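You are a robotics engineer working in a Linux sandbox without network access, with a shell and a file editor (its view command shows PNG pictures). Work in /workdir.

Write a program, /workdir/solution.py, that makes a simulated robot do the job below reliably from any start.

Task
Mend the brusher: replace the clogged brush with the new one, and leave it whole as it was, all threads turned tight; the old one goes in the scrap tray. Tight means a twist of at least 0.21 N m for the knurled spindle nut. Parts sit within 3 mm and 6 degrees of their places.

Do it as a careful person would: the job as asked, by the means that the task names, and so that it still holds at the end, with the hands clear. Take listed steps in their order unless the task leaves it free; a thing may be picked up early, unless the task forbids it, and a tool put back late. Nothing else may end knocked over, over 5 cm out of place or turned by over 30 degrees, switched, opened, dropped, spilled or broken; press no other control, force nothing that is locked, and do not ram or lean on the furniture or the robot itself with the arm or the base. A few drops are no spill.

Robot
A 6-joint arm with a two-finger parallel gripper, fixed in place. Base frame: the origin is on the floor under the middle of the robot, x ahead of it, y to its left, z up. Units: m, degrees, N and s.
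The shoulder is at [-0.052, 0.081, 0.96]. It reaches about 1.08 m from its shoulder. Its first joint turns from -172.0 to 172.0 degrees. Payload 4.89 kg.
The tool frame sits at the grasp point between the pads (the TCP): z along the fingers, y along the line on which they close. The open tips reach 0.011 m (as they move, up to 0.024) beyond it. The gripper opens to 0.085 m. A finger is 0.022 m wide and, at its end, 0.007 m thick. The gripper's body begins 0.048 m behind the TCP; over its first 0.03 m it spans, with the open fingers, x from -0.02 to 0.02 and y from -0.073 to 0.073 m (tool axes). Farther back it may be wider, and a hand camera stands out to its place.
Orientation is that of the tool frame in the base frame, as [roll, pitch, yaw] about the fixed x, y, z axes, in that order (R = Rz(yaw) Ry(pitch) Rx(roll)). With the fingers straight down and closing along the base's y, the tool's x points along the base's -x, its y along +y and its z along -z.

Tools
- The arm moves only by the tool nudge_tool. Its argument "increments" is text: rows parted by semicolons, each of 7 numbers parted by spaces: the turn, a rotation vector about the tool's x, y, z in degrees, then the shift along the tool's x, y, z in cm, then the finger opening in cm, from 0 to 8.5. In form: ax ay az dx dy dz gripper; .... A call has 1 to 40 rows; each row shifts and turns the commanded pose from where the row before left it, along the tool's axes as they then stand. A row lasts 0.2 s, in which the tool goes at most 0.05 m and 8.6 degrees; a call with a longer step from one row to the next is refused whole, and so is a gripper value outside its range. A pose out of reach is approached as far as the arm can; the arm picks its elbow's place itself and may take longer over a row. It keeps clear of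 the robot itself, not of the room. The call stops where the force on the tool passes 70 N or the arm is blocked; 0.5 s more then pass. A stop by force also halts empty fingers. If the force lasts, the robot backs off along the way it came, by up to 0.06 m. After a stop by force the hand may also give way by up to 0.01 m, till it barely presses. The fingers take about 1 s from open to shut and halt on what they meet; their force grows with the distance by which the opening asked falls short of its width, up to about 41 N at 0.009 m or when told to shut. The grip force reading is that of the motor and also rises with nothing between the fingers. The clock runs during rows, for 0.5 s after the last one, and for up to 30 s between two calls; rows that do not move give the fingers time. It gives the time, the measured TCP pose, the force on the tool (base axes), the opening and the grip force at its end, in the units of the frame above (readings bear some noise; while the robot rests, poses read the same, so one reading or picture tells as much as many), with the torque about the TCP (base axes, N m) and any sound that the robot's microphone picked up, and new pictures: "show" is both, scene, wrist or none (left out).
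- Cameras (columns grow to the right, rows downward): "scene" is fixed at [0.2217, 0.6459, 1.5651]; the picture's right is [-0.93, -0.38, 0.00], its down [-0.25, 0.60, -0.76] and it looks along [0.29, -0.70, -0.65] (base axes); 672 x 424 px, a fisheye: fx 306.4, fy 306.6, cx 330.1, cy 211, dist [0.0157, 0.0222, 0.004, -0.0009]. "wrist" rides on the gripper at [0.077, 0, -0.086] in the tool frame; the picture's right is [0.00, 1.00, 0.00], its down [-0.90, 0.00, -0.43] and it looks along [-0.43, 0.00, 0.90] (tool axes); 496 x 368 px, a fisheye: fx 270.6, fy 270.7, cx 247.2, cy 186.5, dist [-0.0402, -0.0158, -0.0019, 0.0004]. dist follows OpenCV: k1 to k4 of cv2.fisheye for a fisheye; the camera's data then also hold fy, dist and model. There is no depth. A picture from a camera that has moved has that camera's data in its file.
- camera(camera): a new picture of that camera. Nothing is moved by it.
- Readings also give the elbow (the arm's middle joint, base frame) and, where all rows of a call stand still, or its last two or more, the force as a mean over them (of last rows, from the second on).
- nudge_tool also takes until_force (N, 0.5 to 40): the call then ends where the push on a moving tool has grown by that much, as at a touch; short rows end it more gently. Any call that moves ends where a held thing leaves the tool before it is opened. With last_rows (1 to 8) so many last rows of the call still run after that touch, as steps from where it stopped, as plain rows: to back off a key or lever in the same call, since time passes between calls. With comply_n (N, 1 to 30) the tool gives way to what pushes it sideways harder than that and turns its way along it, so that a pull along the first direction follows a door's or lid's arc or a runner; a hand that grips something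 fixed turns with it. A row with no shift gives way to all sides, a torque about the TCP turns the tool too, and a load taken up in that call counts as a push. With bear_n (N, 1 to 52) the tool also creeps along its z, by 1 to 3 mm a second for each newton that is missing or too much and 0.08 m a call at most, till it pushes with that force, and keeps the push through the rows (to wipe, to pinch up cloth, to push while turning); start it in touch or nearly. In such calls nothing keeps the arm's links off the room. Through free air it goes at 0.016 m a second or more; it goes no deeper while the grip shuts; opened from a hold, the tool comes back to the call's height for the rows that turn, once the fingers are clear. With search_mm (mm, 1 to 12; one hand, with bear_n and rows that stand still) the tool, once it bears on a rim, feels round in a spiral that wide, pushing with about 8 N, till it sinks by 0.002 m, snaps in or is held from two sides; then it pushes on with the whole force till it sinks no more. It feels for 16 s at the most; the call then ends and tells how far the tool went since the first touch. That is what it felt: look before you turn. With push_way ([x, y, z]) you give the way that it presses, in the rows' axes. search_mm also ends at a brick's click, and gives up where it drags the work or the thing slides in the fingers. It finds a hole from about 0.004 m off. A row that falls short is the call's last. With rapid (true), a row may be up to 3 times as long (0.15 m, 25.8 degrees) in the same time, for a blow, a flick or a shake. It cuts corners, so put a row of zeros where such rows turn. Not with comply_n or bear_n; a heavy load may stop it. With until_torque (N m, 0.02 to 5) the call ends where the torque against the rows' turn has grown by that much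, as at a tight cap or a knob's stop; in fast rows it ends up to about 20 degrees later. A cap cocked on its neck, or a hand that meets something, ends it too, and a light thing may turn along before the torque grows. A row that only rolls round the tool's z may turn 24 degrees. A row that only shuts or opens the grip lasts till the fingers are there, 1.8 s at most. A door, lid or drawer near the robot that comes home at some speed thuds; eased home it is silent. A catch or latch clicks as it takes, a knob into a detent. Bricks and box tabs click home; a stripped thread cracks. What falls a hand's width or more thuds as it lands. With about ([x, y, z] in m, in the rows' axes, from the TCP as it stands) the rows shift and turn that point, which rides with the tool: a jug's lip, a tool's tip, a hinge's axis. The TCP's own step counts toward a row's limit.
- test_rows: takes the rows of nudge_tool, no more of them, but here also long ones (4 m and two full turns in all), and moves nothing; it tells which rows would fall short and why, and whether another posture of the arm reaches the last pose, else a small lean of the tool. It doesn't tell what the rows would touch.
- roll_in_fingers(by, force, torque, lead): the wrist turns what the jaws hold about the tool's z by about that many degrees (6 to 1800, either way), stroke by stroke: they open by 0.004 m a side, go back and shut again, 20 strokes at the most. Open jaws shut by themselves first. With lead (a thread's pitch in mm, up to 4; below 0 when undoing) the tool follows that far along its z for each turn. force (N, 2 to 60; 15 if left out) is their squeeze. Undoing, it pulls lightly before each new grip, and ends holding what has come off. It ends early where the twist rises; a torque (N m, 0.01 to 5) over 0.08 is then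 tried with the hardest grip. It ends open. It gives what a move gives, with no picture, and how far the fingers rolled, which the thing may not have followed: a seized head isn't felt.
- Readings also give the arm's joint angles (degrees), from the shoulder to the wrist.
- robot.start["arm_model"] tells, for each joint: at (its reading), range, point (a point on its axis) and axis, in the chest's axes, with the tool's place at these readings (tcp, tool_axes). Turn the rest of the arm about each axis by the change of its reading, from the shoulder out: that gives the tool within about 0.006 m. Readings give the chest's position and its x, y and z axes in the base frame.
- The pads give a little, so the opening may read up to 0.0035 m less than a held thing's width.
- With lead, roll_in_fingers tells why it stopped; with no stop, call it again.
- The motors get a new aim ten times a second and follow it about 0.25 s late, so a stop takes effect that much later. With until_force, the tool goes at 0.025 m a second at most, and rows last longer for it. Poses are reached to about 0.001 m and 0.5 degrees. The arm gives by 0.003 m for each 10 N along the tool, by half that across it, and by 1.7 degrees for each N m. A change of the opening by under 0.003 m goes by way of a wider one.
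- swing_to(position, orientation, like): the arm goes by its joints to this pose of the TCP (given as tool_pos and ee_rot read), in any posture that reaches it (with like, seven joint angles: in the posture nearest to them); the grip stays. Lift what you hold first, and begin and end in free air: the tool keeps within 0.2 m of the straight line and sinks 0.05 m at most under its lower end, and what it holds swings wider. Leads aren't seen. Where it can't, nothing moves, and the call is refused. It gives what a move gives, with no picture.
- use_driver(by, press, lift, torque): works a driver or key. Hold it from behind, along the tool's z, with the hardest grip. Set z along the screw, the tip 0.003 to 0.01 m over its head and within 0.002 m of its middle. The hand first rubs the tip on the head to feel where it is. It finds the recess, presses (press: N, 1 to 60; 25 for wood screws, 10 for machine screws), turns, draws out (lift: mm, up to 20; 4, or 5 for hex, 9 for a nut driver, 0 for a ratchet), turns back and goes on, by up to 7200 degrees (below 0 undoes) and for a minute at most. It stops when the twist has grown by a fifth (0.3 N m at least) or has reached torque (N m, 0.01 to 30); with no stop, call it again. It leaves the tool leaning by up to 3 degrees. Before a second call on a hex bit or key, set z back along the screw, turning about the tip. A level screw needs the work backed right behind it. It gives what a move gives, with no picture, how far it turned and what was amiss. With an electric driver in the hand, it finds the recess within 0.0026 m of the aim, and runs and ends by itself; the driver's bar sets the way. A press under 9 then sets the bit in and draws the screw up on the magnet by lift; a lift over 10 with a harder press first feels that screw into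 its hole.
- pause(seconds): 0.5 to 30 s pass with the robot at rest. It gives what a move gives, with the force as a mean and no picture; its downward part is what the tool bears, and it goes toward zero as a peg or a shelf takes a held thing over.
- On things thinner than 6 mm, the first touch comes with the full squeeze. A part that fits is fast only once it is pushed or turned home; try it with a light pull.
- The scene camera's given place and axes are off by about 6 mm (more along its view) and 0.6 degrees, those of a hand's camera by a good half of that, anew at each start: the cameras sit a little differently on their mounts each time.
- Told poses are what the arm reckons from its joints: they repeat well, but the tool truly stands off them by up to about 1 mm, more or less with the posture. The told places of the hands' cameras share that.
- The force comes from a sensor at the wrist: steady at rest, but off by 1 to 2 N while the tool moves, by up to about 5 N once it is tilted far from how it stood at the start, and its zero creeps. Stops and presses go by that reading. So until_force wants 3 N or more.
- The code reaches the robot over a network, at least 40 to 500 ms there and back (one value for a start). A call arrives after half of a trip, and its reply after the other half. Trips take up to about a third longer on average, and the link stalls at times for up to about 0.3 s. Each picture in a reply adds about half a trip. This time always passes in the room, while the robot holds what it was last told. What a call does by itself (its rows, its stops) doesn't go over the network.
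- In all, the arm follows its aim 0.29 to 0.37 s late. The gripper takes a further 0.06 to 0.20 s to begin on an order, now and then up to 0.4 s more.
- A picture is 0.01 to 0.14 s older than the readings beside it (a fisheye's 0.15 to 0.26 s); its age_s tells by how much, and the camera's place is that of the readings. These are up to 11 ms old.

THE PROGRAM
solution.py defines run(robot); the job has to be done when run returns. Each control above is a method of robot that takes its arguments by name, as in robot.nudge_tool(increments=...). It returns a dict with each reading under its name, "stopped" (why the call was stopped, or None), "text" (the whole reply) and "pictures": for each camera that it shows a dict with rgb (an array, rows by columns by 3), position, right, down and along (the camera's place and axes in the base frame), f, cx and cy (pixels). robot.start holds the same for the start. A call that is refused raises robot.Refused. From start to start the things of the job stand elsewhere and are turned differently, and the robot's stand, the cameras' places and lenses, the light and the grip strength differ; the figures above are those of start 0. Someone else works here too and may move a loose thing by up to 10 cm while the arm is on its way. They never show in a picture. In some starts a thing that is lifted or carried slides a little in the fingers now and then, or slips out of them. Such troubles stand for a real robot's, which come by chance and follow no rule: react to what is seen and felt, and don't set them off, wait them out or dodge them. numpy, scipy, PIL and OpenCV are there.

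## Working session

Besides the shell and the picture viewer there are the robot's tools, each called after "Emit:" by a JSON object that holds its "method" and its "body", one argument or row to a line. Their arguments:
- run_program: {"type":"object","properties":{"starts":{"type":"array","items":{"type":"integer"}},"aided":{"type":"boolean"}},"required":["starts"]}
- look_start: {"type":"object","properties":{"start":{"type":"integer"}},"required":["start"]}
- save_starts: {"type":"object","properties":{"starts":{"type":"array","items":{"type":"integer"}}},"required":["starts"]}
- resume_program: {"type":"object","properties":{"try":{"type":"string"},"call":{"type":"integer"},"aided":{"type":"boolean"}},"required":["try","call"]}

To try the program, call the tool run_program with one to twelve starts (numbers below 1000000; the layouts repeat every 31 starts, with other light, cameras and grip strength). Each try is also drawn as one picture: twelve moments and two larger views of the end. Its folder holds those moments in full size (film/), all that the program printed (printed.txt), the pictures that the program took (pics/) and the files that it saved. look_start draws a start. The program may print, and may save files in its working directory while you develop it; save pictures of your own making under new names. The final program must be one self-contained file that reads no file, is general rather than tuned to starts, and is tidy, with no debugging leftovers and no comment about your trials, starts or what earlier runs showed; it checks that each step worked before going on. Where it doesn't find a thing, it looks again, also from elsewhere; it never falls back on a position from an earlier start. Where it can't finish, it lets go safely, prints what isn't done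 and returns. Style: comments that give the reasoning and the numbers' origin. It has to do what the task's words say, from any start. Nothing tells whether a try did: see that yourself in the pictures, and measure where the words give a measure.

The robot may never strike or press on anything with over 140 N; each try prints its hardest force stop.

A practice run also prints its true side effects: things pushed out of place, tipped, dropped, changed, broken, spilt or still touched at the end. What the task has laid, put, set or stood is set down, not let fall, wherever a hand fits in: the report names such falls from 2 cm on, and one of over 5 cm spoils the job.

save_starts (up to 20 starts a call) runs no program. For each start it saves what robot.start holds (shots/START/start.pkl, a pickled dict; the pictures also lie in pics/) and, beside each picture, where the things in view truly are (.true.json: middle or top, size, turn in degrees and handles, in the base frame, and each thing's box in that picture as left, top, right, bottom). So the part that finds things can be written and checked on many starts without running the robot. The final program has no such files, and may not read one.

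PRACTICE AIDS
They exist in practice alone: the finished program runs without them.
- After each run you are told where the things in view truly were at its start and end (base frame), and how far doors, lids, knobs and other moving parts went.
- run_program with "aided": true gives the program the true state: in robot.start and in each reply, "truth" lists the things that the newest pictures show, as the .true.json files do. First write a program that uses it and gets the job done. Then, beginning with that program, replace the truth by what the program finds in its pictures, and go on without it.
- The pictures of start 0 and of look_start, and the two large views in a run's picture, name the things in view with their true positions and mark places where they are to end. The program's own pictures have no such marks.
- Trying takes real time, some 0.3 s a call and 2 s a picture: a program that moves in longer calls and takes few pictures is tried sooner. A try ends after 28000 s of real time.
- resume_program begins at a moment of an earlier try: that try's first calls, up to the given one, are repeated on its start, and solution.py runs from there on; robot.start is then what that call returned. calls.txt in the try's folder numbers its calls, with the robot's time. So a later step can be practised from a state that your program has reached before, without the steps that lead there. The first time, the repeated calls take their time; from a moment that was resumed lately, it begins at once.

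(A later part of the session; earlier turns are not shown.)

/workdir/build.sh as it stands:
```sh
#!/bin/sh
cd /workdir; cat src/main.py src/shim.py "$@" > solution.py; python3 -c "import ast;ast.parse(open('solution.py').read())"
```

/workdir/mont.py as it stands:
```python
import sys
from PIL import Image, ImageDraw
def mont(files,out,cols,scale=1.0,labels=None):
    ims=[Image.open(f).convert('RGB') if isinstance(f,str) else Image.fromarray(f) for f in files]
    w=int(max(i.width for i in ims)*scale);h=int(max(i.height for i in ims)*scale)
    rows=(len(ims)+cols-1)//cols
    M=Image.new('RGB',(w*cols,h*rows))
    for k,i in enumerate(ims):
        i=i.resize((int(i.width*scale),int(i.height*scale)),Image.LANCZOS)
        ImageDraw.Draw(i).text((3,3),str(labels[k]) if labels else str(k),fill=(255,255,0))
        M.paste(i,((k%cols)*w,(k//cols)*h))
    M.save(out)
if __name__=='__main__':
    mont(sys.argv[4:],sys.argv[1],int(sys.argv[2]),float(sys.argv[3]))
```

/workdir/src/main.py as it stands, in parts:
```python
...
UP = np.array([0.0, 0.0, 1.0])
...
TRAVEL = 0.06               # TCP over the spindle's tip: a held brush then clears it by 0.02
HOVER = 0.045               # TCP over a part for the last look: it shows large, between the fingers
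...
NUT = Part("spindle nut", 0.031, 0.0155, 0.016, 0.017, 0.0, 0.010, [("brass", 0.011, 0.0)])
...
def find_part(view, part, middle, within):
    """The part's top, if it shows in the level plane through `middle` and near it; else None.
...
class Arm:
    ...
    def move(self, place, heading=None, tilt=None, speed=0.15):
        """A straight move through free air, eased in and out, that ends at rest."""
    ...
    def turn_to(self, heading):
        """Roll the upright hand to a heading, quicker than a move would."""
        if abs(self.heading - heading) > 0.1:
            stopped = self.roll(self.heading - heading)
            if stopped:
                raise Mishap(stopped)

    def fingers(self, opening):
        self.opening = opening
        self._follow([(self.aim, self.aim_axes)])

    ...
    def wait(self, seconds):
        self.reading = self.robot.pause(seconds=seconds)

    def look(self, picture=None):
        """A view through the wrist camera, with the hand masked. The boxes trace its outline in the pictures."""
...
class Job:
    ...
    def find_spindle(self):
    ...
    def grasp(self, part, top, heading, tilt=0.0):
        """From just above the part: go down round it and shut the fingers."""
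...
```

```bash
cd /workdir && cut -c1-190 runs/013_start1/printed.txt | sed -n 1,75p; grep -n "^<<\|^>>\|Trying\|pic" runs/013_start1/printed.txt | cut -c1-170| sed -n 42,125p; ls runs/013_start1/pics | tail -5
```

```text
<< find_brusher  -> [0.7721 0.4208 0.8835]
  #1 t=3.2 n=12  p=[0.6985, 0.307, 1.0911] e=[180.0, 0.3, -158.8] F=[-0.1, -0.8, -0.5] T=[0.11, -0.04, -0.01] g=0.0851/0.1 j6=-6.4  
  #2 pic new [0.846, 0.306, 0.752] y73.0 t0; fl [0.776, 0.423, 0.861] y-45.0 t0; nut [0.776, 0.423, 0.874] y-45.0 t0; old [0.776, 0.423, 0.844] y-45.0 t0; tray [0.689, 0.578, 0.744] y-65.0 t
<< find_brusher  -> [0.7812 0.4238 0.8609]
  #3 t=5.8 n=8  p=[0.6491, 0.4583, 1.0911] e=[179.8, 0.0, -158.8] F=[0.8, -1.3, -0.1] T=[0.17, 0.1, -0.01] g=0.0851/0.0 j6=6.3  
  #4 pic tray [0.689, 0.578, 0.744] y-65.0 tNone; tray [0.689, 0.578, 0.755] y-65.0 t0
<< find_brusher  -> [0.7829 0.4186 0.8562]
<< solve_spindle   -> 0.2743
   spindle [0.7758 0.4193 0.8693] mount [ 0. -0. -0.] [-0.    0.    0.02]
  #5 t=8.4 n=8  p=[0.7758, 0.4187, 0.9798] e=[-179.7, -0.1, -158.8] F=[-0.2, -0.6, -0.3] T=[0.08, -0.03, -0.01] g=0.0851/0.0 j6=-0.1  
  #6 t=9.6 n=1 {'seconds': 0.5} p=[0.7758, 0.4188, 0.9799] e=[-179.8, -0.1, -158.8] F=[-0.1, 0.2, -0.2] T=[-0.03, -0.03, -0.01] g=0.0851/0.0 j6=-0.1  
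  #7 pic tray [0.689, 0.578, 0.744] y-65.0 tNone; tray [0.689, 0.578, 0.755] y-65.0 t0
<< find_part  spindle nut [0.7758 0.4193 0.8693] 0.0300 -> [0.7794 0.4226 0.8693]
<< solve_spindle   -> 0.9457
   spindle [0.7818 0.4238 0.8636] mount [ 0. -0.  0.] [ 0.1  -0.06  0.05]
  #8 t=11.6 n=5  p=[0.7816, 0.4243, 0.908] e=[-179.8, 0.0, -158.8] F=[0.3, -0.9, 0.4] T=[0.12, 0.02, 0.01] g=0.0851/0.1 j6=0.1  
  #9 t=12.8 n=1 {'seconds': 0.5} p=[0.7816, 0.4243, 0.908] e=[-179.8, -0.1, -158.8] F=[0.2, -0.5, 0.4] T=[0.06, 0.01, -0.01] g=0.0851/0.0 j6=0.1  
  #10 pic tray [0.689, 0.578, 0.744] y-65.0 tNone; tray [0.689, 0.578, 0.755] y-65.0 t0
<< find_part  spindle nut [0.7818 0.4238 0.8636] 0.0300 -> [0.7866 0.4247 0.8636]
<< solve_spindle   -> 1.5473
   spindle [0.7756 0.4207 0.8829] mount [0. 0. 0.] [0.35 0.02 0.07]
  #11 t=14.4 n=3  p=[0.7756, 0.4204, 0.9277] e=[179.8, -0.3, -158.8] F=[0.4, -0.6, -0.2] T=[0.07, 0.05, -0.02] g=0.0851/0.0 j6=-0.1  
  #12 t=16.4 n=6  p=[0.7756, 0.4204, 0.9277] e=[-179.6, -0.2, 81.4] F=[-0.2, -0.8, -0.5] T=[0.11, -0.03, -0.02] g=0.0851/0.0 j6=119.7  
  #13 t=17.5 n=1 {'seconds': 0.5} p=[0.7756, 0.4204, 0.9277] e=[-179.6, -0.2, 81.4] F=[0.2, -0.7, -0.3] T=[0.1, 0.04, -0.02] g=0.0851/0.0 j6=119.6  
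  #14 pic tray [0.689, 0.578, 0.744] y-65.0 tNone; tray [0.689, 0.578, 0.755] y-65.0 t0
<< find_part  spindle nut [0.7756 0.4207 0.8829] 0.0300 -> [0.7727 0.4231 0.8829]
<< solve_spindle   -> 1.5415
   spindle [0.7749 0.4228 0.883 ] mount [2.1 0.1 0. ] [ 0.35 -0.02  0.08]
  #15 t=19.2 n=3  p=[0.775, 0.4226, 0.9276] e=[-180.0, 0.1, 81.5] F=[-0.2, -0.4, 0.2] T=[0.04, -0.05, -0.01] g=0.0851/0.0 j6=119.9  
  #16 t=22.2 n=11  p=[0.775, 0.4227, 0.9277] e=[179.9, 0.2, -38.5] F=[1.1, -0.6, 0.9] T=[0.1, 0.15, -0.02] g=0.0851/0.1 j6=-120.2  
  #17 t=23.3 n=1 {'seconds': 0.5} p=[0.775, 0.4227, 0.9277] e=[179.9, 0.2, -38.6] F=[0.9, -0.3, 0.4] T=[0.05, 0.12, -0.01] g=0.0851/0.1 j6=-120.1  
  #18 pic tray [0.689, 0.578, 0.744] y-65.0 tNone; tray [0.689, 0.578, 0.755] y-65.0 t0
<< find_part  spindle nut [0.7749 0.4228 0.883 ] 0.0300 -> [0.7745 0.4228 0.883 ]
<< solve_spindle   -> 1.5464
   spindle [0.7747 0.4227 0.8831] mount [ 2.  0. -0.] [ 0.35 -0.03  0.07]
  #19 t=25.6 n=6  p=[0.775, 0.4227, 0.9279] e=[-180.0, 0.2, -158.7] F=[0.2, -1.7, 0.0] T=[0.24, 0.02, -0.01] g=0.0851/0.2 j6=0.0  
  #20 t=27.6 n=1  p=[0.775, 0.4227, 0.928] e=[-180.0, 0.2, -158.6] F=[0.1, -1.2, 0.0] T=[0.17, 0.0, -0.01] g=0.0/34.4 j6=-0.1  
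  #21 t=29.0 n=3  p=[0.7746, 0.4226, 0.9221] e=[179.9, 0.2, -158.6] F=[0.3, -1.1, 0.8] T=[0.16, 0.04, 0.02] g=0.0/33.9 j6=-0.1  
  #22 t=31.9 n=16 {'until_force': 4.0} p=[0.7749, 0.4225, 0.9068] e=[-180.0, 0.2, -158.6] F=[0.8, -0.1, 1.1] T=[0.04, 0.07, 0.01] g=0.0/33.7 j6=-0.1 stopped in row 11: the force on the tool 
<< solve_spindle   0.8828 -> 1.5441
   spindle [0.7747 0.4227 0.8828] mount [ 2.  -0.1  0.1] [ 0.35 -0.03  0.07]
  #23 t=33.5 n=4  p=[0.7748, 0.4224, 0.9428] e=[-180.0, 0.2, -158.6] F=[-0.1, -0.7, -0.7] T=[0.09, -0.03, -0.02] g=0.0/33.9 j6=-0.1  
  #24 t=35.7 n=1  p=[0.7748, 0.4225, 0.9427] e=[179.9, 0.2, -158.6] F=[0.0, -0.4, -0.6] T=[0.06, 0.01, -0.02] g=0.0851/0.2 j6=-0.1  
  #25 t=37.3 n=4  p=[0.728, 0.4048, 0.9426] e=[-180.0, 0.2, -158.6] F=[1.4, -0.6, -0.5] T=[0.1, 0.2, -0.01] g=0.0851/0.1 j6=-0.1  
  #26 pic tray [0.689, 0.578, 0.744] y-65.0 tNone; tray [0.689, 0.578, 0.755] y-65.0 t0
<< find_part  new brush [0.7282 0.4046 0.7638] 0.3000 -> [0.8448 0.3055 0.7638]
  #27 t=39.2 n=3  p=[0.7281, 0.405, 0.9425] e=[-179.8, -0.3, -158.6] F=[-0.5, -0.1, 0.2] T=[0.0, -0.06, -0.01] g=0.0851/0.0 j6=0.0  
  #28 pic tray [0.689, 0.578, 0.744] y-65.0 tNone; tray [0.689, 0.578, 0.755] y-65.0 t0
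<< find_tray  [0.7282 0.4046 0.7398] 0.3500 -> tray[0.6882 0.5846 0.7398]
>> remove  spindle nut
>> take_off  spindle nut
  #29 t=41.2 n=4  p=[0.7746, 0.4225, 0.9426] e=[180.0, 0.1, -159.1] F=[0.5, -1.0, 0.4] T=[0.13, 0.07, -0.01] g=0.0851/0.1 j6=0.4  
  #30 pic tray [0.689, 0.578, 0.744] y-65.0 tNone; tray [0.689, 0.578, 0.755] y-65.0 t0
  #31 t=43.8 n=8  p=[0.7749, 0.4223, 0.943] e=[-179.9, -0.1, 51.3] F=[0.2, -1.4, 0.0] T=[0.2, 0.02, -0.01] g=0.0851/0.0 j6=149.9  
>> grasp  spindle nut [0.7747 0.4227 0.8828] -128.6784
  #32 t=45.4 n=1  p=[0.7749, 0.4223, 0.943] e=[-179.9, -0.1, 51.4] F=[0.4, -0.7, -0.6] T=[0.1, 0.06, -0.01] g=0.0473/0.0 j6=149.9  
  #33 t=46.8 n=3  p=[0.7752, 0.4224, 0.9148] e=[-179.9, -0.1, 51.4] F=[0.3, -0.4, -0.4] T=[0.06, 0.04, 0.01] g=0.0473/0.1 j6=149.9  
  #34 t=49.2 n=8 {'until_force': 5.0} p=[0.7746, 0.4223, 0.8925] e=[-179.9, 0.0, 51.4] F=[0.4, -0.4, 0.3] T=[0.05, 0.05, 0.01] g=0.0473/0.0 j6=149.9  
  #35 t=51.3 n=1  p=[0.7757, 0.422, 0.8927] e=[-179.9, -0.1, 51.4] F=[3.0, -3.0, 0.5] T=[0.18, 0.03, -0.01] g=0.0315/41.6 j6=149.8  
  #36 t=54.9 n=14  p=[0.7773, 0.4228, 0.8943] e=[-179.9, -0.2, -8.4] F=[7.5, -0.2, -0.5] T=[-0.11, -0.16, -0.04] g=0.0304/41.9 j6=-150.3  
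  #37 t=56.5 n=4  p=[0.7773, 0.4228, 0.8943] e=[-179.8, -0.1, -8.4] F=[10.7, 1.9, -5.5] T=[-0.09, -0.22, -0.02] g=0.0304/42.0 j6=-150.4  
  #38 t=57.7 n=2  p=[0.7773, 0.4228, 0.8943] e=[-179.8, -0.1, -8.4] F=[10.2, 1.3, -0.7] T=[-0.05, -0.12, 0.0] g=0.0304/41.6 j6=-150.4  
<< pulls_free  -> False
  #39 t=59.3 n=1  p=[0.7774, 0.4228, 0.8943] e=[-179.9, -0.1, -8.3] F=[0.0, 0.3, 0.0] T=[-0.03, 0.0, -0.02] g=0.0437/0.1 j6=-150.5  
  #40 t=62.9 n=14  p=[0.7746, 0.4228, 0.894] e=[-180.0, 0.1, 51.3] F=[-0.6, -1.0, 0.2] T=[0.15, -0.09, -0.01] g=0.0437/0.0 j6=150.0  
  #41 t=64.3 n=3  p=[0.7746, 0.4228, 0.8941] e=[-180.0, 0.1, 51.4] F=[-0.3, -0.6, 0.1] T=[0.09, -0.04, -0.01] g=0.0437/0.0 j6=149.9  
  #42 t=65.9 n=1  p=[0.7758, 0.4221, 0.8943] e=[179.9, 0.0, 51.4] F=[2.4, -2.0, 0.0] T=[0.13, -0.01, -0.01] g=0.0315/42.2 j6=149.9  
  #43 t=69.5 n=14  p=[0.7756, 0.423, 0.8955] e=[180.0, 0.2, -8.3] F=[3.0, 1.2, -0.1] T=[0.07, 0.04, -0.04] g=0.0315/42.1 j6=-150.4  
  #44 t=71.2 n=4  p=[0.7756, 0.423, 0.8955] e=[-180.0, 0.2, -8.2] F=[4.4, 2.0, -4.7] T=[0.11, 0.0, -0.03] g=0.0315/42.2 j6=-150.5  
  #45 t=72.3 n=2  p=[0.7756, 0.423, 0.8955] e=[-180.0, 0.2, -8.2] F=[4.1, 1.6, -0.2] T=[0.08, 0.12, -0.03] g=0.0315/41.8 j6=-150.5  
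<< pulls_free  -> False
  #46 t=74.0 n=1  p=[0.7756, 0.423, 0.8955] e=[179.9, 0.2, -8.1] F=[0.7, -0.7, -0.4] T=[0.1, 0.1, -0.02] g=0.0427/0.0 j6=-150.6  
  #47 t=77.6 n=14  p=[0.7747, 0.4226, 0.895] e=[180.0, -0.1, 51.4] F=[0.1, -0.1, -0.3] T=[0.01, 0.01, 0.0] g=0.0427/0.0 j6=149.9  
  #48 t=79.0 n=3  p=[0.7747, 0.4226, 0.895] e=[180.0, -0.1, 51.5] F=[0.2, -0.4, -0.7] T=[0.06, 0.01, -0.01] g=0.0427/0.0 j6=149.8  
  #49 t=80.4 n=1  p=[0.7755, 0.4219, 0.8954] e=[179.9, -0.2, 51.5] F=[2.4, -2.2, -0.2] T=[0.09, -0.04, -0.01] g=0.0315/41.7 j6=149.8  
135:>> remove  clamp flange
136:>> take_off  clamp flange
138:  #100 pic tray [0.689, 0.578, 0.744] y-65.0 tNone; tray [0.689, 0.578, 0.755] y-65.0 t0
140:>> grasp  clamp flange [0.7747 0.4227 0.8658] 21.3216
148:  #109 pic fl [0.674, 0.383, 0.922] y-45.0 t0; tray [0.689, 0.578, 0.744] y-65.0 tNone; tray [0.689, 0.578, 0.755] y-65.0 t0
149:<< free_spot  clamp flange -> [0.6283 0.4067 0.7398]
150:>> set_down  [0.6283 0.4067 0.7398]
151:<< posture  [0.6283 0.4067 0.7498] clamp flange  -> (24.5449,0.0000)
159:  #117 pic fl [0.63, 0.407, 0.745] y-42.0 t0; tray [0.689, 0.578, 0.744] y-65.0 tNone; tray [0.689, 0.578, 0.755] y-65.0 t0
160:<< find_part  clamp flange [0.6283 0.4067 0.7498] 0.3000 -> [0.6281 0.4072 0.7498]
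161:>> scrap  clogged brush
162:>> take_off  clogged brush
164:  #119 pic tray [0.689, 0.578, 0.744] y-65.0 tNone; tray [0.689, 0.578, 0.755] y-65.0 t0
166:>> grasp  clogged brush [0.7747 0.4227 0.8558] 21.3216
174:  #128 pic old [0.69, 0.586, 0.918] y-33.0 t0; tray [0.689, 0.578, 0.744] y-65.0 tNone; tray [0.689, 0.578, 0.755] y-65.0 t0
175:<< find_tray  [0.6882 0.5846 0.7398] 0.3500 -> tray[0.6882 0.5726 0.7398]
177:  #130 pic old [0.69, 0.574, 0.917] y-33.0 t0; tray [0.689, 0.578, 0.744] y-65.0 tNone; tray [0.689, 0.578, 0.755] y-65.0 t0
178:<< find_tray  [0.6882 0.5726 0.7398] 0.3500 -> tray[0.6882 0.5766 0.7398]
179:>> set_down  [0.6882 0.5766 0.7438]
180:<< posture  [0.6882 0.5766 0.7678] clogged brush  -> (33.5098,0.0000)
188:  #138 pic old [0.69, 0.577, 0.756] y-34.0 t0; tray [0.689, 0.578, 0.744] y-65.0 tNone; tray [0.689, 0.578, 0.755] y-65.0 t0
189:<< find_tray  [0.6882 0.5766 0.7398] 0.3500 -> tray[0.6922 0.5766 0.7398]
191:  #140 pic tray [0.689, 0.578, 0.744] y-65.0 tNone; tray [0.689, 0.578, 0.755] y-65.0 t0
192:<< find_part  clogged brush [0.6882 0.5766 0.7678] 0.3000 -> [0.6879 0.5772 0.7678]
193:>> fit  new brush
194:>> bring_over_spindle  new brush 21.3216
195:>> pick_up  new brush
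197:  #142 pic tray [0.689, 0.578, 0.744] y-65.0 tNone; tray [0.689, 0.578, 0.755] y-65.0 t0
198:<< find_part  new brush [0.8448 0.3055 0.7638] 0.3000 -> [0.8438 0.3062 0.7638]
199:<< posture  [0.8438 0.3062 0.7638] new brush -> (-17.8196,0)
201:  #144 pic tray [0.689, 0.578, 0.744] y-65.0 tNone; tray [0.689, 0.578, 0.755] y-65.0 t0
202:<< find_part  new brush [0.8438 0.3062 0.7638] 0.0120 -> [0.8438 0.3063 0.7638]
205:  #147 pic tray [0.689, 0.578, 0.744] y-65.0 tNone; tray [0.689, 0.578, 0.755] y-65.0 t0
206:<< find_part  new brush [0.8438 0.3063 0.7638] 0.0120 -> [0.8442 0.3063 0.7638]
207:>> grasp  new brush [0.8442 0.3063 0.7638] -17.8196 0
215:  #155 pic new [0.776, 0.423, 0.917] y112.0 t0; tray [0.689, 0.578, 0.744] y-65.0 tNone; tray [0.689, 0.578, 0.755] y-65.0 t0
216:<< find_part  new brush [0.7749 0.4224 0.9293] 0.0150 -> [0.7743 0.4224 0.9293]
223:  #162 pic new [0.777, 0.423, 0.844] y112.0 t0; tray [0.689, 0.578, 0.744] y-65.0 tNone; tray [0.689, 0.578, 0.755] y-65.0 t0
224:>> fit  clamp flange
225:>> bring_over_spindle  clamp flange 21.3216
226:>> pick_up  clamp flange
228:  #164 pic tray [0.689, 0.578, 0.744] y-65.0 tNone; tray [0.689, 0.578, 0.755] y-65.0 t0
229:<< find_part  clamp flange [0.6281 0.4072 0.7498] 0.3000 -> [0.6282 0.4073 0.7498]
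230:<< posture  [0.6282 0.4073 0.7498] clamp flange -> (24.5907,0)
232:  #166 pic tray [0.689, 0.578, 0.744] y-65.0 tNone; tray [0.689, 0.578, 0.755] y-65.0 t0
233:<< find_part  clamp flange [0.6282 0.4073 0.7498] 0.0120 -> [0.6282 0.4074 0.7498]
236:  #169 pic tray [0.689, 0.578, 0.744] y-65.0 tNone; tray [0.689, 0.578, 0.755] y-65.0 t0
237:<< find_part  clamp flange [0.6282 0.4074 0.7498] 0.0120 -> [0.6289 0.4071 0.7498]
238:>> grasp  clamp flange [0.6289 0.4071 0.7498] 24.5907 0
246:  #177 pic fl [0.776, 0.424, 0.923] y-51.0 t0; tray [0.689, 0.578, 0.744] y-65.0 tNone; tray [0.689, 0.578, 0.755] y-65.0 t0
247:<< find_part  clamp flange [0.7747 0.4232 0.9283] 0.0150 -> None
249:  #179 pic fl [0.674, 0.383, 0.923] y-51.0 t0; tray [0.689, 0.578, 0.744] y-65.0 tNone; tray [0.689, 0.578, 0.755] y-65.0 t0
250:<< free_spot  clamp flange -> [0.6283 0.4067 0.7398]
251:>> set_down  [0.6283 0.4067 0.7398]
252:<< posture  [0.6283 0.4067 0.7498] clamp flange  -> (24.5449,0)
259:Trying again: the clamp flange needs a fresh grip.
260:>> recover  clamp flange
264:>> fit  clamp flange
265:>> bring_over_spindle  clamp flange 21.3216
266:>> pick_up  clamp flange
268:  #190 pic fl [0.63, 0.408, 0.745] y-47.0 t0; tray [0.689, 0.578, 0.744] y-65.0 tNone; tray [0.689, 0.578, 0.755] y-65.0 t0
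269:<< find_part  clamp flange [0.6283 0.4067 0.7498] 0.3000 -> [0.6284 0.4074 0.7498]
270:<< posture  [0.6284 0.4074 0.7498] clamp flange -> (24.5923,0)
272:  #192 pic tray [0.689, 0.578, 0.744] y-65.0 tNone; tray [0.689, 0.578, 0.755] y-65.0 t0
273:<< find_part  clamp flange [0.6284 0.4074 0.7498] 0.0120 -> [0.6281 0.4077 0.7498]
276:  #195 pic tray [0.689, 0.578, 0.744] y-65.0 tNone; tray [0.689, 0.578, 0.755] y-65.0 t0
277:<< find_part  clamp flange [0.6281 0.4077 0.7498] 0.0120 -> [0.6286 0.4075 0.7498]
278:>> grasp  clamp flange [0.6286 0.4075 0.7498] 24.5923 0
286:  #203 pic fl [0.776, 0.423, 0.923] y-51.0 t0; tray [0.689, 0.578, 0.744] y-65.0 tNone; tray [0.689, 0.578, 0.755] y-65.0 t0
287:<< find_part  clamp flange [0.7746 0.422  0.9277] 0.0150 -> None
289:  #205 pic fl [0.674, 0.384, 0.922] y-51.0 t0; tray [0.689, 0.578, 0.744] y-65.0 tNone; tray [0.689, 0.578, 0.755] y-65.0 t0
290:<< free_spot  clamp flange -> [0.6283 0.4067 0.7398]
291:>> set_down  [0.6283 0.4067 0.7398]
292:<< posture  [0.6283 0.4067 0.7498] clamp flange  -> (24.5449,0)
299:Trying again: the clamp flange needs a fresh grip.
300:>> recover  clamp flange
304:>> fit  clamp flange
305:>> bring_over_spindle  clamp flange 21.3216
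306:>> pick_up  clamp flange
308:  #216 pic fl [0.63, 0.407, 0.745] y-47.0 t0; tray [0.689, 0.578, 0.744] y-65.0 tNone; tray [0.689, 0.578, 0.755] y-65.0 t0
309:<< find_part  clamp flange [0.6283 0.4067 0.7498] 0.3000 -> [0.6283 0.4068 0.7498]
310:<< posture  [0.6283 0.4068 0.7498] clamp flange -> (24.5481,0)
312:  #218 pic tray [0.689, 0.578, 0.744] y-65.0 tNone; tray [0.689, 0.578, 0.755] y-65.0 t0
313:<< find_part  clamp flange [0.6283 0.4068 0.7498] 0.0120 -> [0.6283 0.4069 0.7498]
398_wrist.png
406_wrist.json
406_wrist.png
408_wrist.json
408_wrist.png
```

```bash
cd /workdir && python3 - <<'E'
import glob
from mont import mont
fs=sorted(glob.glob('runs/013_start1/pics/*wrist.png'))[:30]
mont(fs,'tmp/m.png',6,0.65,[f[-13:-10] for f in fs])
E
```

```text
(no output)
```

View /workdir/tmp/m.png

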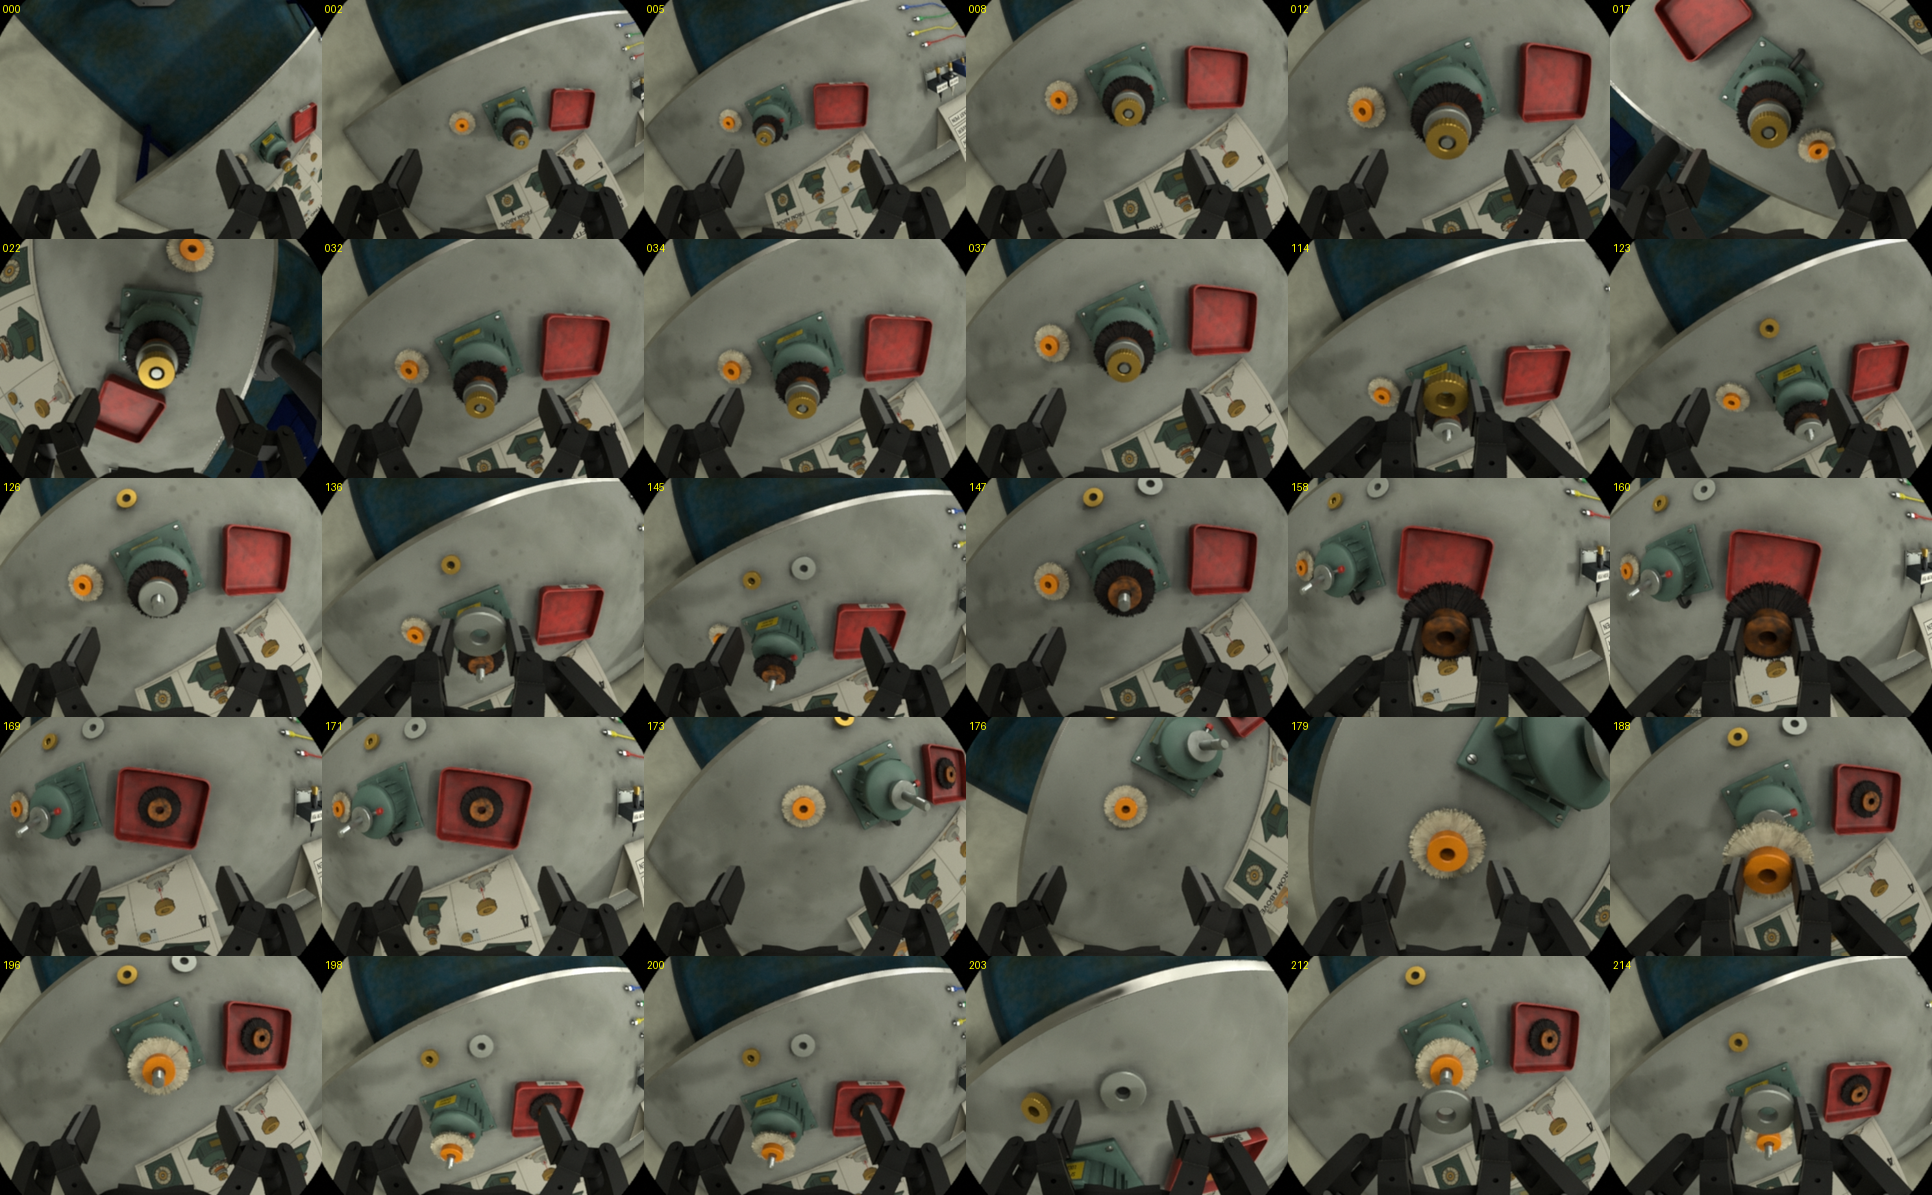

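```bash
cd /workdir && cat > tmp/exp.py <<'E'
def _run(robot):
    job=Job(robot); job.find_spindle(); arm=job.arm
    s=job.spindle.copy(); out=[]
    print('RES spindle',s)
    for turn in (-150,-90,-30,30,90,150,0):
        h=job.outward+turn
        arm.move(s+HOVER*UP); arm.turn_to(h); arm.move(s+HOVER*UP,h,0)
        v=arm.look(); t=find_part(v,NUT,s,0.02)
        job.grasp(NUT,s,h); p0=arm.aim.copy(); arm.wait(1.0)
        F=np.array(arm.reading['force']); p=arm.place; A=arm.axes
        v=arm.look(); t2=find_part(v,NUT,s,0.02)
        arm.fingers(0.045); arm.wait(0.5); job.held=None
        F0=np.array(arm.reading['force'])
        print('RES',turn,'vis',np.round((t-s)[:2]*1000,1),'open',np.round((arm.place-s)[:2]*1000,1),'shut',np.round((p-s)[:2]*1000,1),'along y',np.round((p-s)@A[:,1]*1000,2),'y',np.round(A[:2,1],2),'dF',np.round(F-F0,1),'inhand',None if t2 is None else np.round(A.T@(t2-p)*1000,1),np.round((t2-s)[:2]*1000,1))
    arm.move(s+TRAVEL*UP)
E
./build.sh tmp/exp.py
```

```text
(no output)
```

Emit:
{"method": "run_program", "body": {
  "starts": [1,0,13],
  "aided": true
}}

```text
start 1: the program ran to its end; ended at 154 s after 109 calls; force stops 0; side effects: none; picture: runs/014_start1/film.png
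truly, at the start (base frame, m): new brush middle [0.846, 0.306, 0.752], turned 73.0 degrees; clamp flange middle [0.776, 0.423, 0.861], turned -45.0 degrees; knurled spindle nut middle [0.776, 0.423, 0.874], turned -45.0 degrees; clogged brush middle [0.776, 0.423, 0.844], turned -45.0 degrees; scrap tray top [0.689, 0.578, 0.744], turned -65.0 degrees
truly, at the end (base frame, m): new brush middle [0.846, 0.306, 0.752], turned 73.0 degrees; clamp flange middle [0.776, 0.423, 0.861], turned -45.0 degrees; knurled spindle nut middle [0.776, 0.423, 0.874], turned -45.0 degrees; clogged brush middle [0.776, 0.423, 0.844], turned -45.0 degrees; scrap tray top [0.689, 0.578, 0.744], turned -65.0 degrees; scrap tray middle [0.689, 0.578, 0.755], turned -65.0 degrees; leaflet middle [0.965, 0.661, 0.873], turned -28.0 degrees
0.8829]
  #95 t=133.9 n=1  p=[0.7748, 0.4234, 0.8934] e=[179.9, 0.1, -8.6] F=[0.9, -0.2, 1.0] T=[0.03, 0.1, -0.01] g=0.0448/0.1 j6=-150.1  
  #96 t=135.0 n=1 {'seconds': 0.5} p=[0.7748, 0.4234, 0.8934] e=[179.9, 0.1, -8.6] F=[0.6, -0.6, 1.4] T=[0.08, 0.07, -0.01] g=0.0448/0.1 j6=-150.1  
RES 150 vis [-0.3  0.2] open [0.  0.6] shut [0.  0.6] along y -0.55 y [-0.15 -0.99] dF [ 0.1  1.9 -1.5] inhand [-0.8  0.8 10.5] [-0.9 -0.1]
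  #97 t=136.6 n=4  p=[0.7749, 0.4232, 0.9281] e=[179.9, 0.1, -8.6] F=[0.3, 0.0, 0.0] T=[0.0, 0.03, -0.02] g=0.0448/0.0 j6=-150.1  
  #98 t=139.0 n=8  p=[0.775, 0.4232, 0.9282] e=[-180.0, -0.2, -158.7] F=[0.2, -1.1, -0.2] T=[0.15, 0.01, -0.01] g=0.0448/0.0 j6=0.0  
  #99 t=140.4 n=3  p=[0.775, 0.4232, 0.9283] e=[-180.0, -0.2, -158.6] F=[0.3, -1.1, 0.1] T=[0.15, 0.02, -0.01] g=0.0448/0.1 j6=-0.1  
  #100 pic tray [0.689, 0.578, 0.744] y-65.0 tNone; tray [0.689, 0.578, 0.755] y-65.0 t0
<< find_part  spindle nut [0.7748 0.4228 0.8829] 0.0200 -> [0.7749 0.4229 0.8829]
>> grasp  spindle nut [0.7748 0.4228 0.8829] 21.3269
  #101 t=142.3 n=1  p=[0.775, 0.4232, 0.9283] e=[-180.0, -0.2, -158.6] F=[-0.1, -1.4, -0.2] T=[0.19, -0.03, -0.01] g=0.0469/0.0 j6=-0.1  
  #102 t=143.7 n=3  p=[0.7745, 0.4222, 0.9151] e=[-180.0, -0.2, -158.6] F=[1.3, -0.7, 0.5] T=[0.11, 0.17, 0.0] g=0.0469/0.1 j6=-0.1  
  #103 t=146.1 n=8 {'until_force': 5.0} p=[0.7746, 0.4225, 0.8927] e=[-180.0, -0.2, -158.6] F=[-1.0, -0.9, 1.0] T=[0.11, -0.14, 0.0] g=0.0469/0.1 j6=-0.1  
  #104 t=147.7 n=1  p=[0.7748, 0.4222, 0.8928] e=[179.8, 0.2, -158.5] F=[0.6, -2.0, 0.0] T=[0.07, -0.05, 0.02] g=0.0311/41.6 j6=-0.2  
  #105 t=149.5 n=1 {'seconds': 1.0} p=[0.7748, 0.4222, 0.8928] e=[179.7, 0.2, -158.5] F=[0.4, -2.0, 0.3] T=[0.12, -0.03, 0.05] g=0.0311/41.4 j6=-0.3  
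  #106 pic tray [0.689, 0.578, 0.744] y-65.0 tNone; tray [0.689, 0.578, 0.755] y-65.0 t0
<< find_part  spindle nut [0.7748 0.4228 0.8829] 0.0200 -> [0.775  0.4228 0.8829]
  #107 t=151.1 n=1  p=[0.7748, 0.4222, 0.8927] e=[179.9, -0.2, -158.5] F=[0.5, -0.8, 0.6] T=[0.12, 0.06, -0.01] g=0.0451/0.0 j6=-0.2  
  #108 t=152.2 n=1 {'seconds': 0.5} p=[0.7748, 0.4222, 0.8927] e=[179.9, -0.2, -158.5] F=[0.4, -0.9, 0.4] T=[0.12, 0.06, -0.01] g=0.0451/0.1 j6=-0.2  
RES 0 vis [0.1 0.1] open [ 0.  -0.6] shut [ 0.  -0.6] along y -0.55 y [-0.37  0.93] dF [ 0.  -1.1 -0.1] inhand [-0.4  0.4  9.9] [ 0.3 -0.1]
  #109 t=153.8 n=4  p=[0.7749, 0.4224, 0.9424] e=[179.9, 0.0, -158.5] F=[-0.7, -0.7, -0.3] T=[0.08, -0.11, -0.03] g=0.0451/0.0 j6=-0.2

start 0: the program ran to its end; ended at 128 s after 86 calls; force stops 0; side effects: none; picture: runs/014_start0/film.png
truly, at the start (base frame, m): new brush middle [0.773, 0.413, 0.752], turned -49.0 degrees; clamp flange middle [0.67, 0.458, 0.861], turned -45.0 degrees; knurled spindle nut middle [0.67, 0.458, 0.874], turned -45.0 degrees; clogged brush middle [0.67, 0.458, 0.844], turned -45.0 degrees; scrap tray top [0.565, 0.684, 0.744], turned -6.0 degrees; blue plug middle [0.246, 0.671, 0.747], turned -45.0 degrees
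truly, at the end (base frame, m): new brush middle [0.773, 0.413, 0.752], turned -49.0 degrees; clamp flange middle [0.67, 0.458, 0.861], turned -45.0 degrees; knurled spindle nut middle [0.67, 0.458, 0.874], turned -45.0 degrees; clogged brush middle [0.67, 0.458, 0.844], turned -45.0 degrees; scrap tray top [0.565, 0.684, 0.744], turned -6.0 degrees; scrap tray middle [0.565, 0.684, 0.755], turned -6.0 degrees; leaflet middle [0.827, 0.745, 0.873], turned -39.0 degrees
0.01] g=0.0451/0.1 j6=-30.0  
  #76 t=114.0 n=4  p=[0.6712, 0.4591, 0.9287] e=[179.8, 0.1, -63.2] F=[-1.1, -0.3, 0.1] T=[0.05, -0.16, -0.01] g=0.0451/0.1 j6=-90.0  
  #77 t=115.4 n=3  p=[0.671, 0.4591, 0.9289] e=[-179.7, 0.0, -63.3] F=[-0.7, 0.2, 0.2] T=[-0.05, -0.1, 0.01] g=0.0451/0.0 j6=-89.9  
  #78 pic tray [0.565, 0.684, 0.744] y-6.0 tNone; tray [0.565, 0.684, 0.755] y-6.0 t0
<< find_part  spindle nut [0.6709 0.4593 0.8835] 0.0200 -> [0.6708 0.4595 0.8835]
>> grasp  spindle nut [0.6709 0.4593 0.8835] 116.8272
  #79 t=117.5 n=1  p=[0.671, 0.4591, 0.9288] e=[-179.7, 0.0, -63.3] F=[-1.0, 0.2, 0.2] T=[-0.04, -0.13, 0.0] g=0.0475/0.1 j6=-89.9  
  #80 t=118.9 n=3  p=[0.671, 0.4592, 0.9152] e=[179.8, 0.1, -63.3] F=[-0.7, 0.4, 0.2] T=[-0.05, -0.1, 0.01] g=0.0475/0.1 j6=-89.9  
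  #81 t=121.3 n=8 {'until_force': 5.0} p=[0.6707, 0.4592, 0.8937] e=[179.8, 0.1, -63.3] F=[-0.2, 0.1, -0.2] T=[-0.02, -0.03, 0.02] g=0.0475/0.1 j6=-89.9  
  #82 t=123.0 n=1  p=[0.6703, 0.459, 0.8939] e=[179.8, 0.1, -63.3] F=[-2.0, -0.5, 0.8] T=[-0.09, 0.06, 0.02] g=0.0321/41.2 j6=-89.9  
  #83 t=124.7 n=1 {'seconds': 1.0} p=[0.6703, 0.459, 0.8939] e=[179.7, 0.1, -63.3] F=[-2.6, -0.8, 1.0] T=[-0.05, -0.01, 0.0] g=0.0321/40.3 j6=-89.9  
  #84 pic tray [0.565, 0.684, 0.744] y-6.0 tNone; tray [0.565, 0.684, 0.755] y-6.0 t0
<< find_part  spindle nut [0.6709 0.4593 0.8835] 0.0200 -> None
  #85 t=126.5 n=1  p=[0.6703, 0.459, 0.8939] e=[179.8, 0.1, -63.3] F=[-0.3, 0.2, 0.2] T=[-0.03, -0.04, 0.0] g=0.0448/0.1 j6=-89.9  
  #86 t=127.7 n=1 {'seconds': 0.5} p=[0.6703, 0.459, 0.8939] e=[179.8, 0.1, -63.3] F=[-0.2, 0.1, 0.2] T=[-0.01, -0.03, 0.0] g=0.0448/0.0 j6=-89.9  
CRASH Traceback (most recent call last):
  File "solution.py", line 948, in run
    try: _run(_Robot(robot))
         ~~~~^^^^^^^^^^^^^^^
  File "solution.py", line 963, in _run
    print('RES',turn,'vis',np.round((t-s)[:2]*1000,1),'open',np.round((arm.place-s)[:2]*1000,1),'shut',np.round((p-s)[:2]*1000,1),'along y',np.round((p-s)@A[:,1]*1000,2),'y',np.round(A[:2,1],2),'dF',np.round(F-F0,1),'inhand',None if t2 is None else np.round(A.T@(t2-p)*1000,1),np.round((t2-s)[:2]*1000,1))
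                                                                                                                                                                                                                                                                                               ~~^~
TypeError: unsupported operand type(s) for -: 'NoneType' and 'float'

start 13: the program ran to its end; ended at 163 s after 109 calls; force stops 0; side effects: none; picture: runs/014_start13/film.png
truly, at the start (base frame, m): new brush middle [0.866, 0.183, 0.752], turned -28.0 degrees; clamp flange middle [0.706, 0.423, 0.861], turned -45.0 degrees; knurled spindle nut middle [0.706, 0.423, 0.874], turned -45.0 degrees; clogged brush middle [0.706, 0.423, 0.844], turned -45.0 degrees; scrap tray top [0.58, 0.568, 0.744], turned -65.0 degrees
truly, at the end (base frame, m): new brush middle [0.866, 0.183, 0.752], turned -28.0 degrees; clamp flange middle [0.706, 0.423, 0.861], turned -45.0 degrees; knurled spindle nut middle [0.706, 0.423, 0.874], turned -45.0 degrees; clogged brush middle [0.706, 0.423, 0.844], turned -45.0 degrees; scrap tray top [0.58, 0.568, 0.744], turned -65.0 degrees; scrap tray middle [0.58, 0.568, 0.755], turned -65.0 degrees; leaflet middle [0.861, 0.67, 0.873], turned -59.0 degrees
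2, 0.0, 0.3] T=[-0.02, -0.03, 0.02] g=0.0448/0.1 j6=-150.1  
  #96 t=143.2 n=1 {'seconds': 0.5} p=[0.7058, 0.4238, 0.8928] e=[179.7, 0.0, -6.6] F=[-0.5, -0.1, 0.3] T=[0.0, -0.09, 0.03] g=0.0448/0.2 j6=-150.1  
RES 150 vis [-0.  -0.1] open [-0.1 -0.1] shut [-0.3 -0.9] along y 0.96 y [-0.11 -0.99] dF [-0.4 -1.4  0.2] inhand [ 0.1 -1.   9.7] [-0.2  0. ]
  #97 t=144.8 n=4  p=[0.706, 0.4238, 0.9276] e=[179.7, 0.0, -6.6] F=[-0.6, -0.1, -0.1] T=[0.02, -0.08, -0.01] g=0.0448/0.0 j6=-150.1  
  #98 t=147.3 n=8  p=[0.7059, 0.4237, 0.9274] e=[-179.9, 0.1, -156.9] F=[-0.3, -0.2, 0.4] T=[0.03, -0.05, 0.01] g=0.0448/0.1 j6=0.2  
  #99 t=148.7 n=3  p=[0.7059, 0.4237, 0.9274] e=[-179.9, 0.1, -156.8] F=[-0.2, -0.6, 0.5] T=[0.09, -0.04, 0.01] g=0.0448/0.2 j6=0.1  
  #100 pic nut [0.706, 0.423, 0.874] y-44.0 t0; tray [0.58, 0.568, 0.744] y-65.0 tNone; tray [0.58, 0.568, 0.755] y-65.0 t0
<< find_part  spindle nut [0.7059 0.4239 0.883 ] 0.0200 -> [0.7058 0.4237 0.883 ]
>> grasp  spindle nut [0.7059 0.4239 0.883 ] 23.2901
  #101 t=150.8 n=1  p=[0.7062, 0.4238, 0.9278] e=[179.8, -0.2, -156.8] F=[-0.3, -0.1, 0.2] T=[0.0, -0.06, 0.02] g=0.0467/0.1 j6=0.0  
  #102 t=152.3 n=3  p=[0.7062, 0.4242, 0.9153] e=[179.8, -0.1, -156.8] F=[-0.9, -0.1, -0.1] T=[0.02, -0.14, 0.03] g=0.0467/0.1 j6=0.0  
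  #103 t=154.7 n=8 {'until_force': 5.0} p=[0.706, 0.424, 0.8928] e=[179.8, -0.2, -156.8] F=[-0.3, -0.1, 0.5] T=[0.02, -0.04, 0.01] g=0.0467/0.1 j6=0.0  
  #104 t=156.4 n=1  p=[0.7064, 0.423, 0.8932] e=[-180.0, -0.2, -156.7] F=[0.7, -2.8, 0.5] T=[-0.04, -0.05, 0.07] g=0.0308/38.8 j6=-0.1  
  #105 t=158.1 n=1 {'seconds': 1.0} p=[0.7063, 0.423, 0.8932] e=[-180.0, -0.2, -156.7] F=[0.8, -3.0, 0.6] T=[-0.18, -0.13, 0.09] g=0.0308/38.3 j6=-0.1  
  #106 pic nut [0.706, 0.423, 0.874] y-45.0 t0; tray [0.58, 0.568, 0.744] y-65.0 tNone; tray [0.58, 0.568, 0.755] y-65.0 t0
<< find_part  spindle nut [0.7059 0.4239 0.883 ] 0.0200 -> [0.7063 0.4237 0.883 ]
  #107 t=160.3 n=1  p=[0.7063, 0.423, 0.8932] e=[-180.0, -0.2, -156.6] F=[-0.9, -0.7, -0.2] T=[0.09, -0.13, 0.0] g=0.0452/0.1 j6=-0.2  
  #108 t=161.6 n=1 {'seconds': 0.5} p=[0.7063, 0.423, 0.8932] e=[-180.0, -0.2, -156.6] F=[-0.8, -0.4, -0.4] T=[0.06, -0.11, 0.0] g=0.0452/0.0 j6=-0.2  
RES 0 vis [-0.1 -0.2] open [ 0.4 -0.9] shut [ 0.4 -0.9] along y -0.94 y [-0.4   0.92] dF [ 1.6 -2.6  1. ] inhand [-0.3  0.6 10.2] [ 0.3 -0.2]
  #109 t=163.3 n=4  p=[0.7058, 0.4234, 0.9425] e=[-180.0, -0.2, -156.6] F=[0.2, 0.3, 0.2] T=[-0.05, 0.01, -0.01] g=0.0452/0.1 j6=-0.2
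```

```bash
cd /workdir && grep -h "RES\|CRASH\|Error" runs/014*/printed.txt; grep -h "   spindle" runs/014*/printed.txt
```

```text
RES spindle [0.67088777 0.45929944 0.8835074 ]
RES -150 vis [0.6 0. ] open [-0.1 -0.1] shut [-0.1 -0.1] along y -0.02 y [ 0.84 -0.54] dF [-2.1  2.1  0.9] inhand [ 0.2  0.5 10.8] [ 0.5 -0.2]
RES -90 vis [0.4 0.2] open [-0.2  0.3] shut [-0.6  0.1] along y -0.46 y [0.89 0.45] dF [-0.7 -1.   0.7] inhand [-0.8  0.9  9.8] [ 0.6 -0.1]
RES -30 vis [0.4 0.4] open [ 0.3 -0.6] shut [ 0.3 -0.5] along y -0.55 y [0.05 1.  ] dF [-1.6 -3.4 -0.2] inhand [-0.   1.1 10. ] [0.4 0.5]
RES 30 vis [-0.2  0.2] open [ 0.  -0.2] shut [ 0.  -0.3] along y -0.16 y [-0.84  0.55] dF [ 0.7  0.4 -0.1] inhand [-0.7  0.5 10.2] [-0.1  0.6]
CRASH Traceback (most recent call last):
    print('RES',turn,'vis',np.round((t-s)[:2]*1000,1),'open',np.round((arm.place-s)[:2]*1000,1),'shut',np.round((p-s)[:2]*1000,1),'along y',np.round((p-s)@A[:,1]*1000,2),'y',np.round(A[:2,1],2),'dF',np.round(F-F0,1),'inhand',None if t2 is None else np.round(A.T@(t2-p)*1000,1),np.round((t2-s)[:2]*1000,1))
TypeError: unsupported operand type(s) for -: 'NoneType' and 'float'
RES spindle [0.77476068 0.42282866 0.88290269]
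RES -150 vis [-0.1 -0.1] open [-0.3 -0. ] shut [ 0.6 -1. ] along y 1.17 y [ 0.78 -0.62] dF [ 2.6 -2.1  0.4] inhand [ 0.1 -0.7  9.4] [ 0.2 -0.5]
RES -90 vis [-0.3 -0.1] open [1.5 0.5] shut [1.5 0.5] along y 1.67 y [0.93 0.36] dF [ 4.9  3.1 -0.5] inhand [-0.3 -1.8  9.5] [ 0.  -0.5]
RES -30 vis [-0.1  0.1] open [0.3 0.3] shut [0.3 0.3] along y 0.32 y [0.15 0.99] dF [ 1.1  0.4 -0.2] inhand [-0.  -0.5 10.5] [ 0.3 -0.2]
RES 30 vis [-0.1 -0.3] open [0.3 0.1] shut [ 1.1 -0.2] along y -1.03 y [-0.78  0.62] dF [ 2.8 -1.7  0.9] inhand [0.3 0.9 9.9] [0.3 0.1]
RES 90 vis [-0.2  0.1] open [1.3 0.9] shut [1.3 0.9] along y -1.6 y [-0.93 -0.36] dF [ 3.6  1.3 -0.4] inhand [-0.4  1.4 10.3] [-0.1  0.8]
RES 150 vis [-0.3  0.2] open [0.  0.6] shut [0.  0.6] along y -0.55 y [-0.15 -0.99] dF [ 0.1  1.9 -1.5] inhand [-0.8  0.8 10.5] [-0.9 -0.1]
RES 0 vis [0.1 0.1] open [ 0.  -0.6] shut [ 0.  -0.6] along y -0.55 y [-0.37  0.93] dF [ 0.  -1.1 -0.1] inhand [-0.4  0.4  9.9] [ 0.3 -0.1]
RES spindle [0.70594642 0.42387624 0.88299456]
RES -150 vis [ 0.1 -0.1] open [0.7 0. ] shut [0.7 0. ] along y 0.51 y [ 0.8 -0.6] dF [ 0.2 -1.2  1.4] inhand [-0.7 -0.2 10.2] [ 0.1 -0.4]
RES -90 vis [ 0.3 -0.1] open [-0.6  0.1] shut [-0.6  0.1] along y -0.56 y [0.92 0.4 ] dF [-1.1 -0.4  0.5] inhand [-0.7  0.8 10.6] [ 0.3 -0.2]
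RES -30 vis [ 0.1 -0.2] open [ 0.1 -1.2] shut [ 0.1 -1.1] along y -1.08 y [0.12 0.99] dF [-1.3 -3.5 -0.3] inhand [ 0.   1.2 10.3] [0.1 0.1]
RES 30 vis [-0.2 -0.1] open [0.5 0.4] shut [ 0.2 -0.5] along y -0.44 y [-0.8  0.6] dF [ 2.8 -1.8  0. ] inhand [-0.2  0.1 10. ] [ 0.2 -0.3]
RES 90 vis [0.1 0.1] open [-0.5 -0.6] shut [-0.5 -0.6] along y 0.71 y [-0.92 -0.4 ] dF [-1.6  0.3  0.5] inhand [-0.6 -0.9 10.7] [0.1 0.4]
RES 150 vis [-0.  -0.1] open [-0.1 -0.1] shut [-0.3 -0.9] along y 0.96 y [-0.11 -0.99] dF [-0.4 -1.4  0.2] inhand [ 0.1 -1.   9.7] [-0.2  0. ]
RES 0 vis [-0.1 -0.2] open [ 0.4 -0.9] shut [ 0.4 -0.9] along y -0.94 y [-0.4   0.92] dF [ 1.6 -2.6  1. ] inhand [-0.3  0.6 10.2] [ 0.3 -0.2]
   spindle [0.675  0.4549 0.8689] mount [-0. -0. -0.] [-0.  0.  0.]
   spindle [0.6806 0.4593 0.8637] mount [0. 0. 0.] [ 0.12 -0.05  0.01]
   spindle [0.6738 0.4555 0.8843] mount [ 0.  0. -0.] [ 0.26 -0.01  0.02]
   spindle [0.671  0.4592 0.8849] mount [ 4.3 -0.3 -0.2] [ 0.22 -0.11  0.04]
   spindle [0.6709 0.4593 0.885 ] mount [ 4.4 -0.4 -0.3] [ 0.22 -0.11  0.03]
   spindle [0.6709 0.4593 0.8835] mount [ 4.4 -1.1  0.2] [ 0.23 -0.11  0.03]
   spindle [0.7758 0.4193 0.8693] mount [ 0. -0. -0.] [-0.    0.    0.02]
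   spindle [0.7817 0.4237 0.8638] mount [ 0. -0.  0.] [ 0.09 -0.06  0.04]
   spindle [0.7754 0.4206 0.8833] mount [0. 0. 0.] [0.36 0.03 0.07]
   spindle [0.7749 0.4227 0.8832] mount [2.  0.2 0.1] [ 0.36 -0.02  0.08]
   spindle [0.7748 0.4228 0.8834] mount [2.  0.2 0. ] [ 0.37 -0.03  0.07]
   spindle [0.7748 0.4228 0.8829] mount [ 2.1 -0.1  0.2] [ 0.37 -0.03  0.07]
   spindle [0.7008 0.4255 0.8701] mount [ 0. -0. -0.] [ 0.   -0.    0.01]
   spindle [0.7076 0.4303 0.8681] mount [ 0. -0.  0.] [ 0.2  -0.05  0.01]
   spindle [0.7024 0.428  0.8825] mount [0. 0. 0.] [ 0.28 -0.05  0.  ]
   spindle [0.706  0.4238 0.8815] mount [-4.9  0.8  0.4] [ 0.33  0.07 -0.02]
   spindle [0.7059 0.4239 0.8818] mount [-4.8  0.9  0.5] [ 0.33  0.07 -0.02]
   spindle [0.7059 0.4239 0.883 ] mount [-4.8  1.5  0.1] [ 0.32  0.07 -0.02]
```

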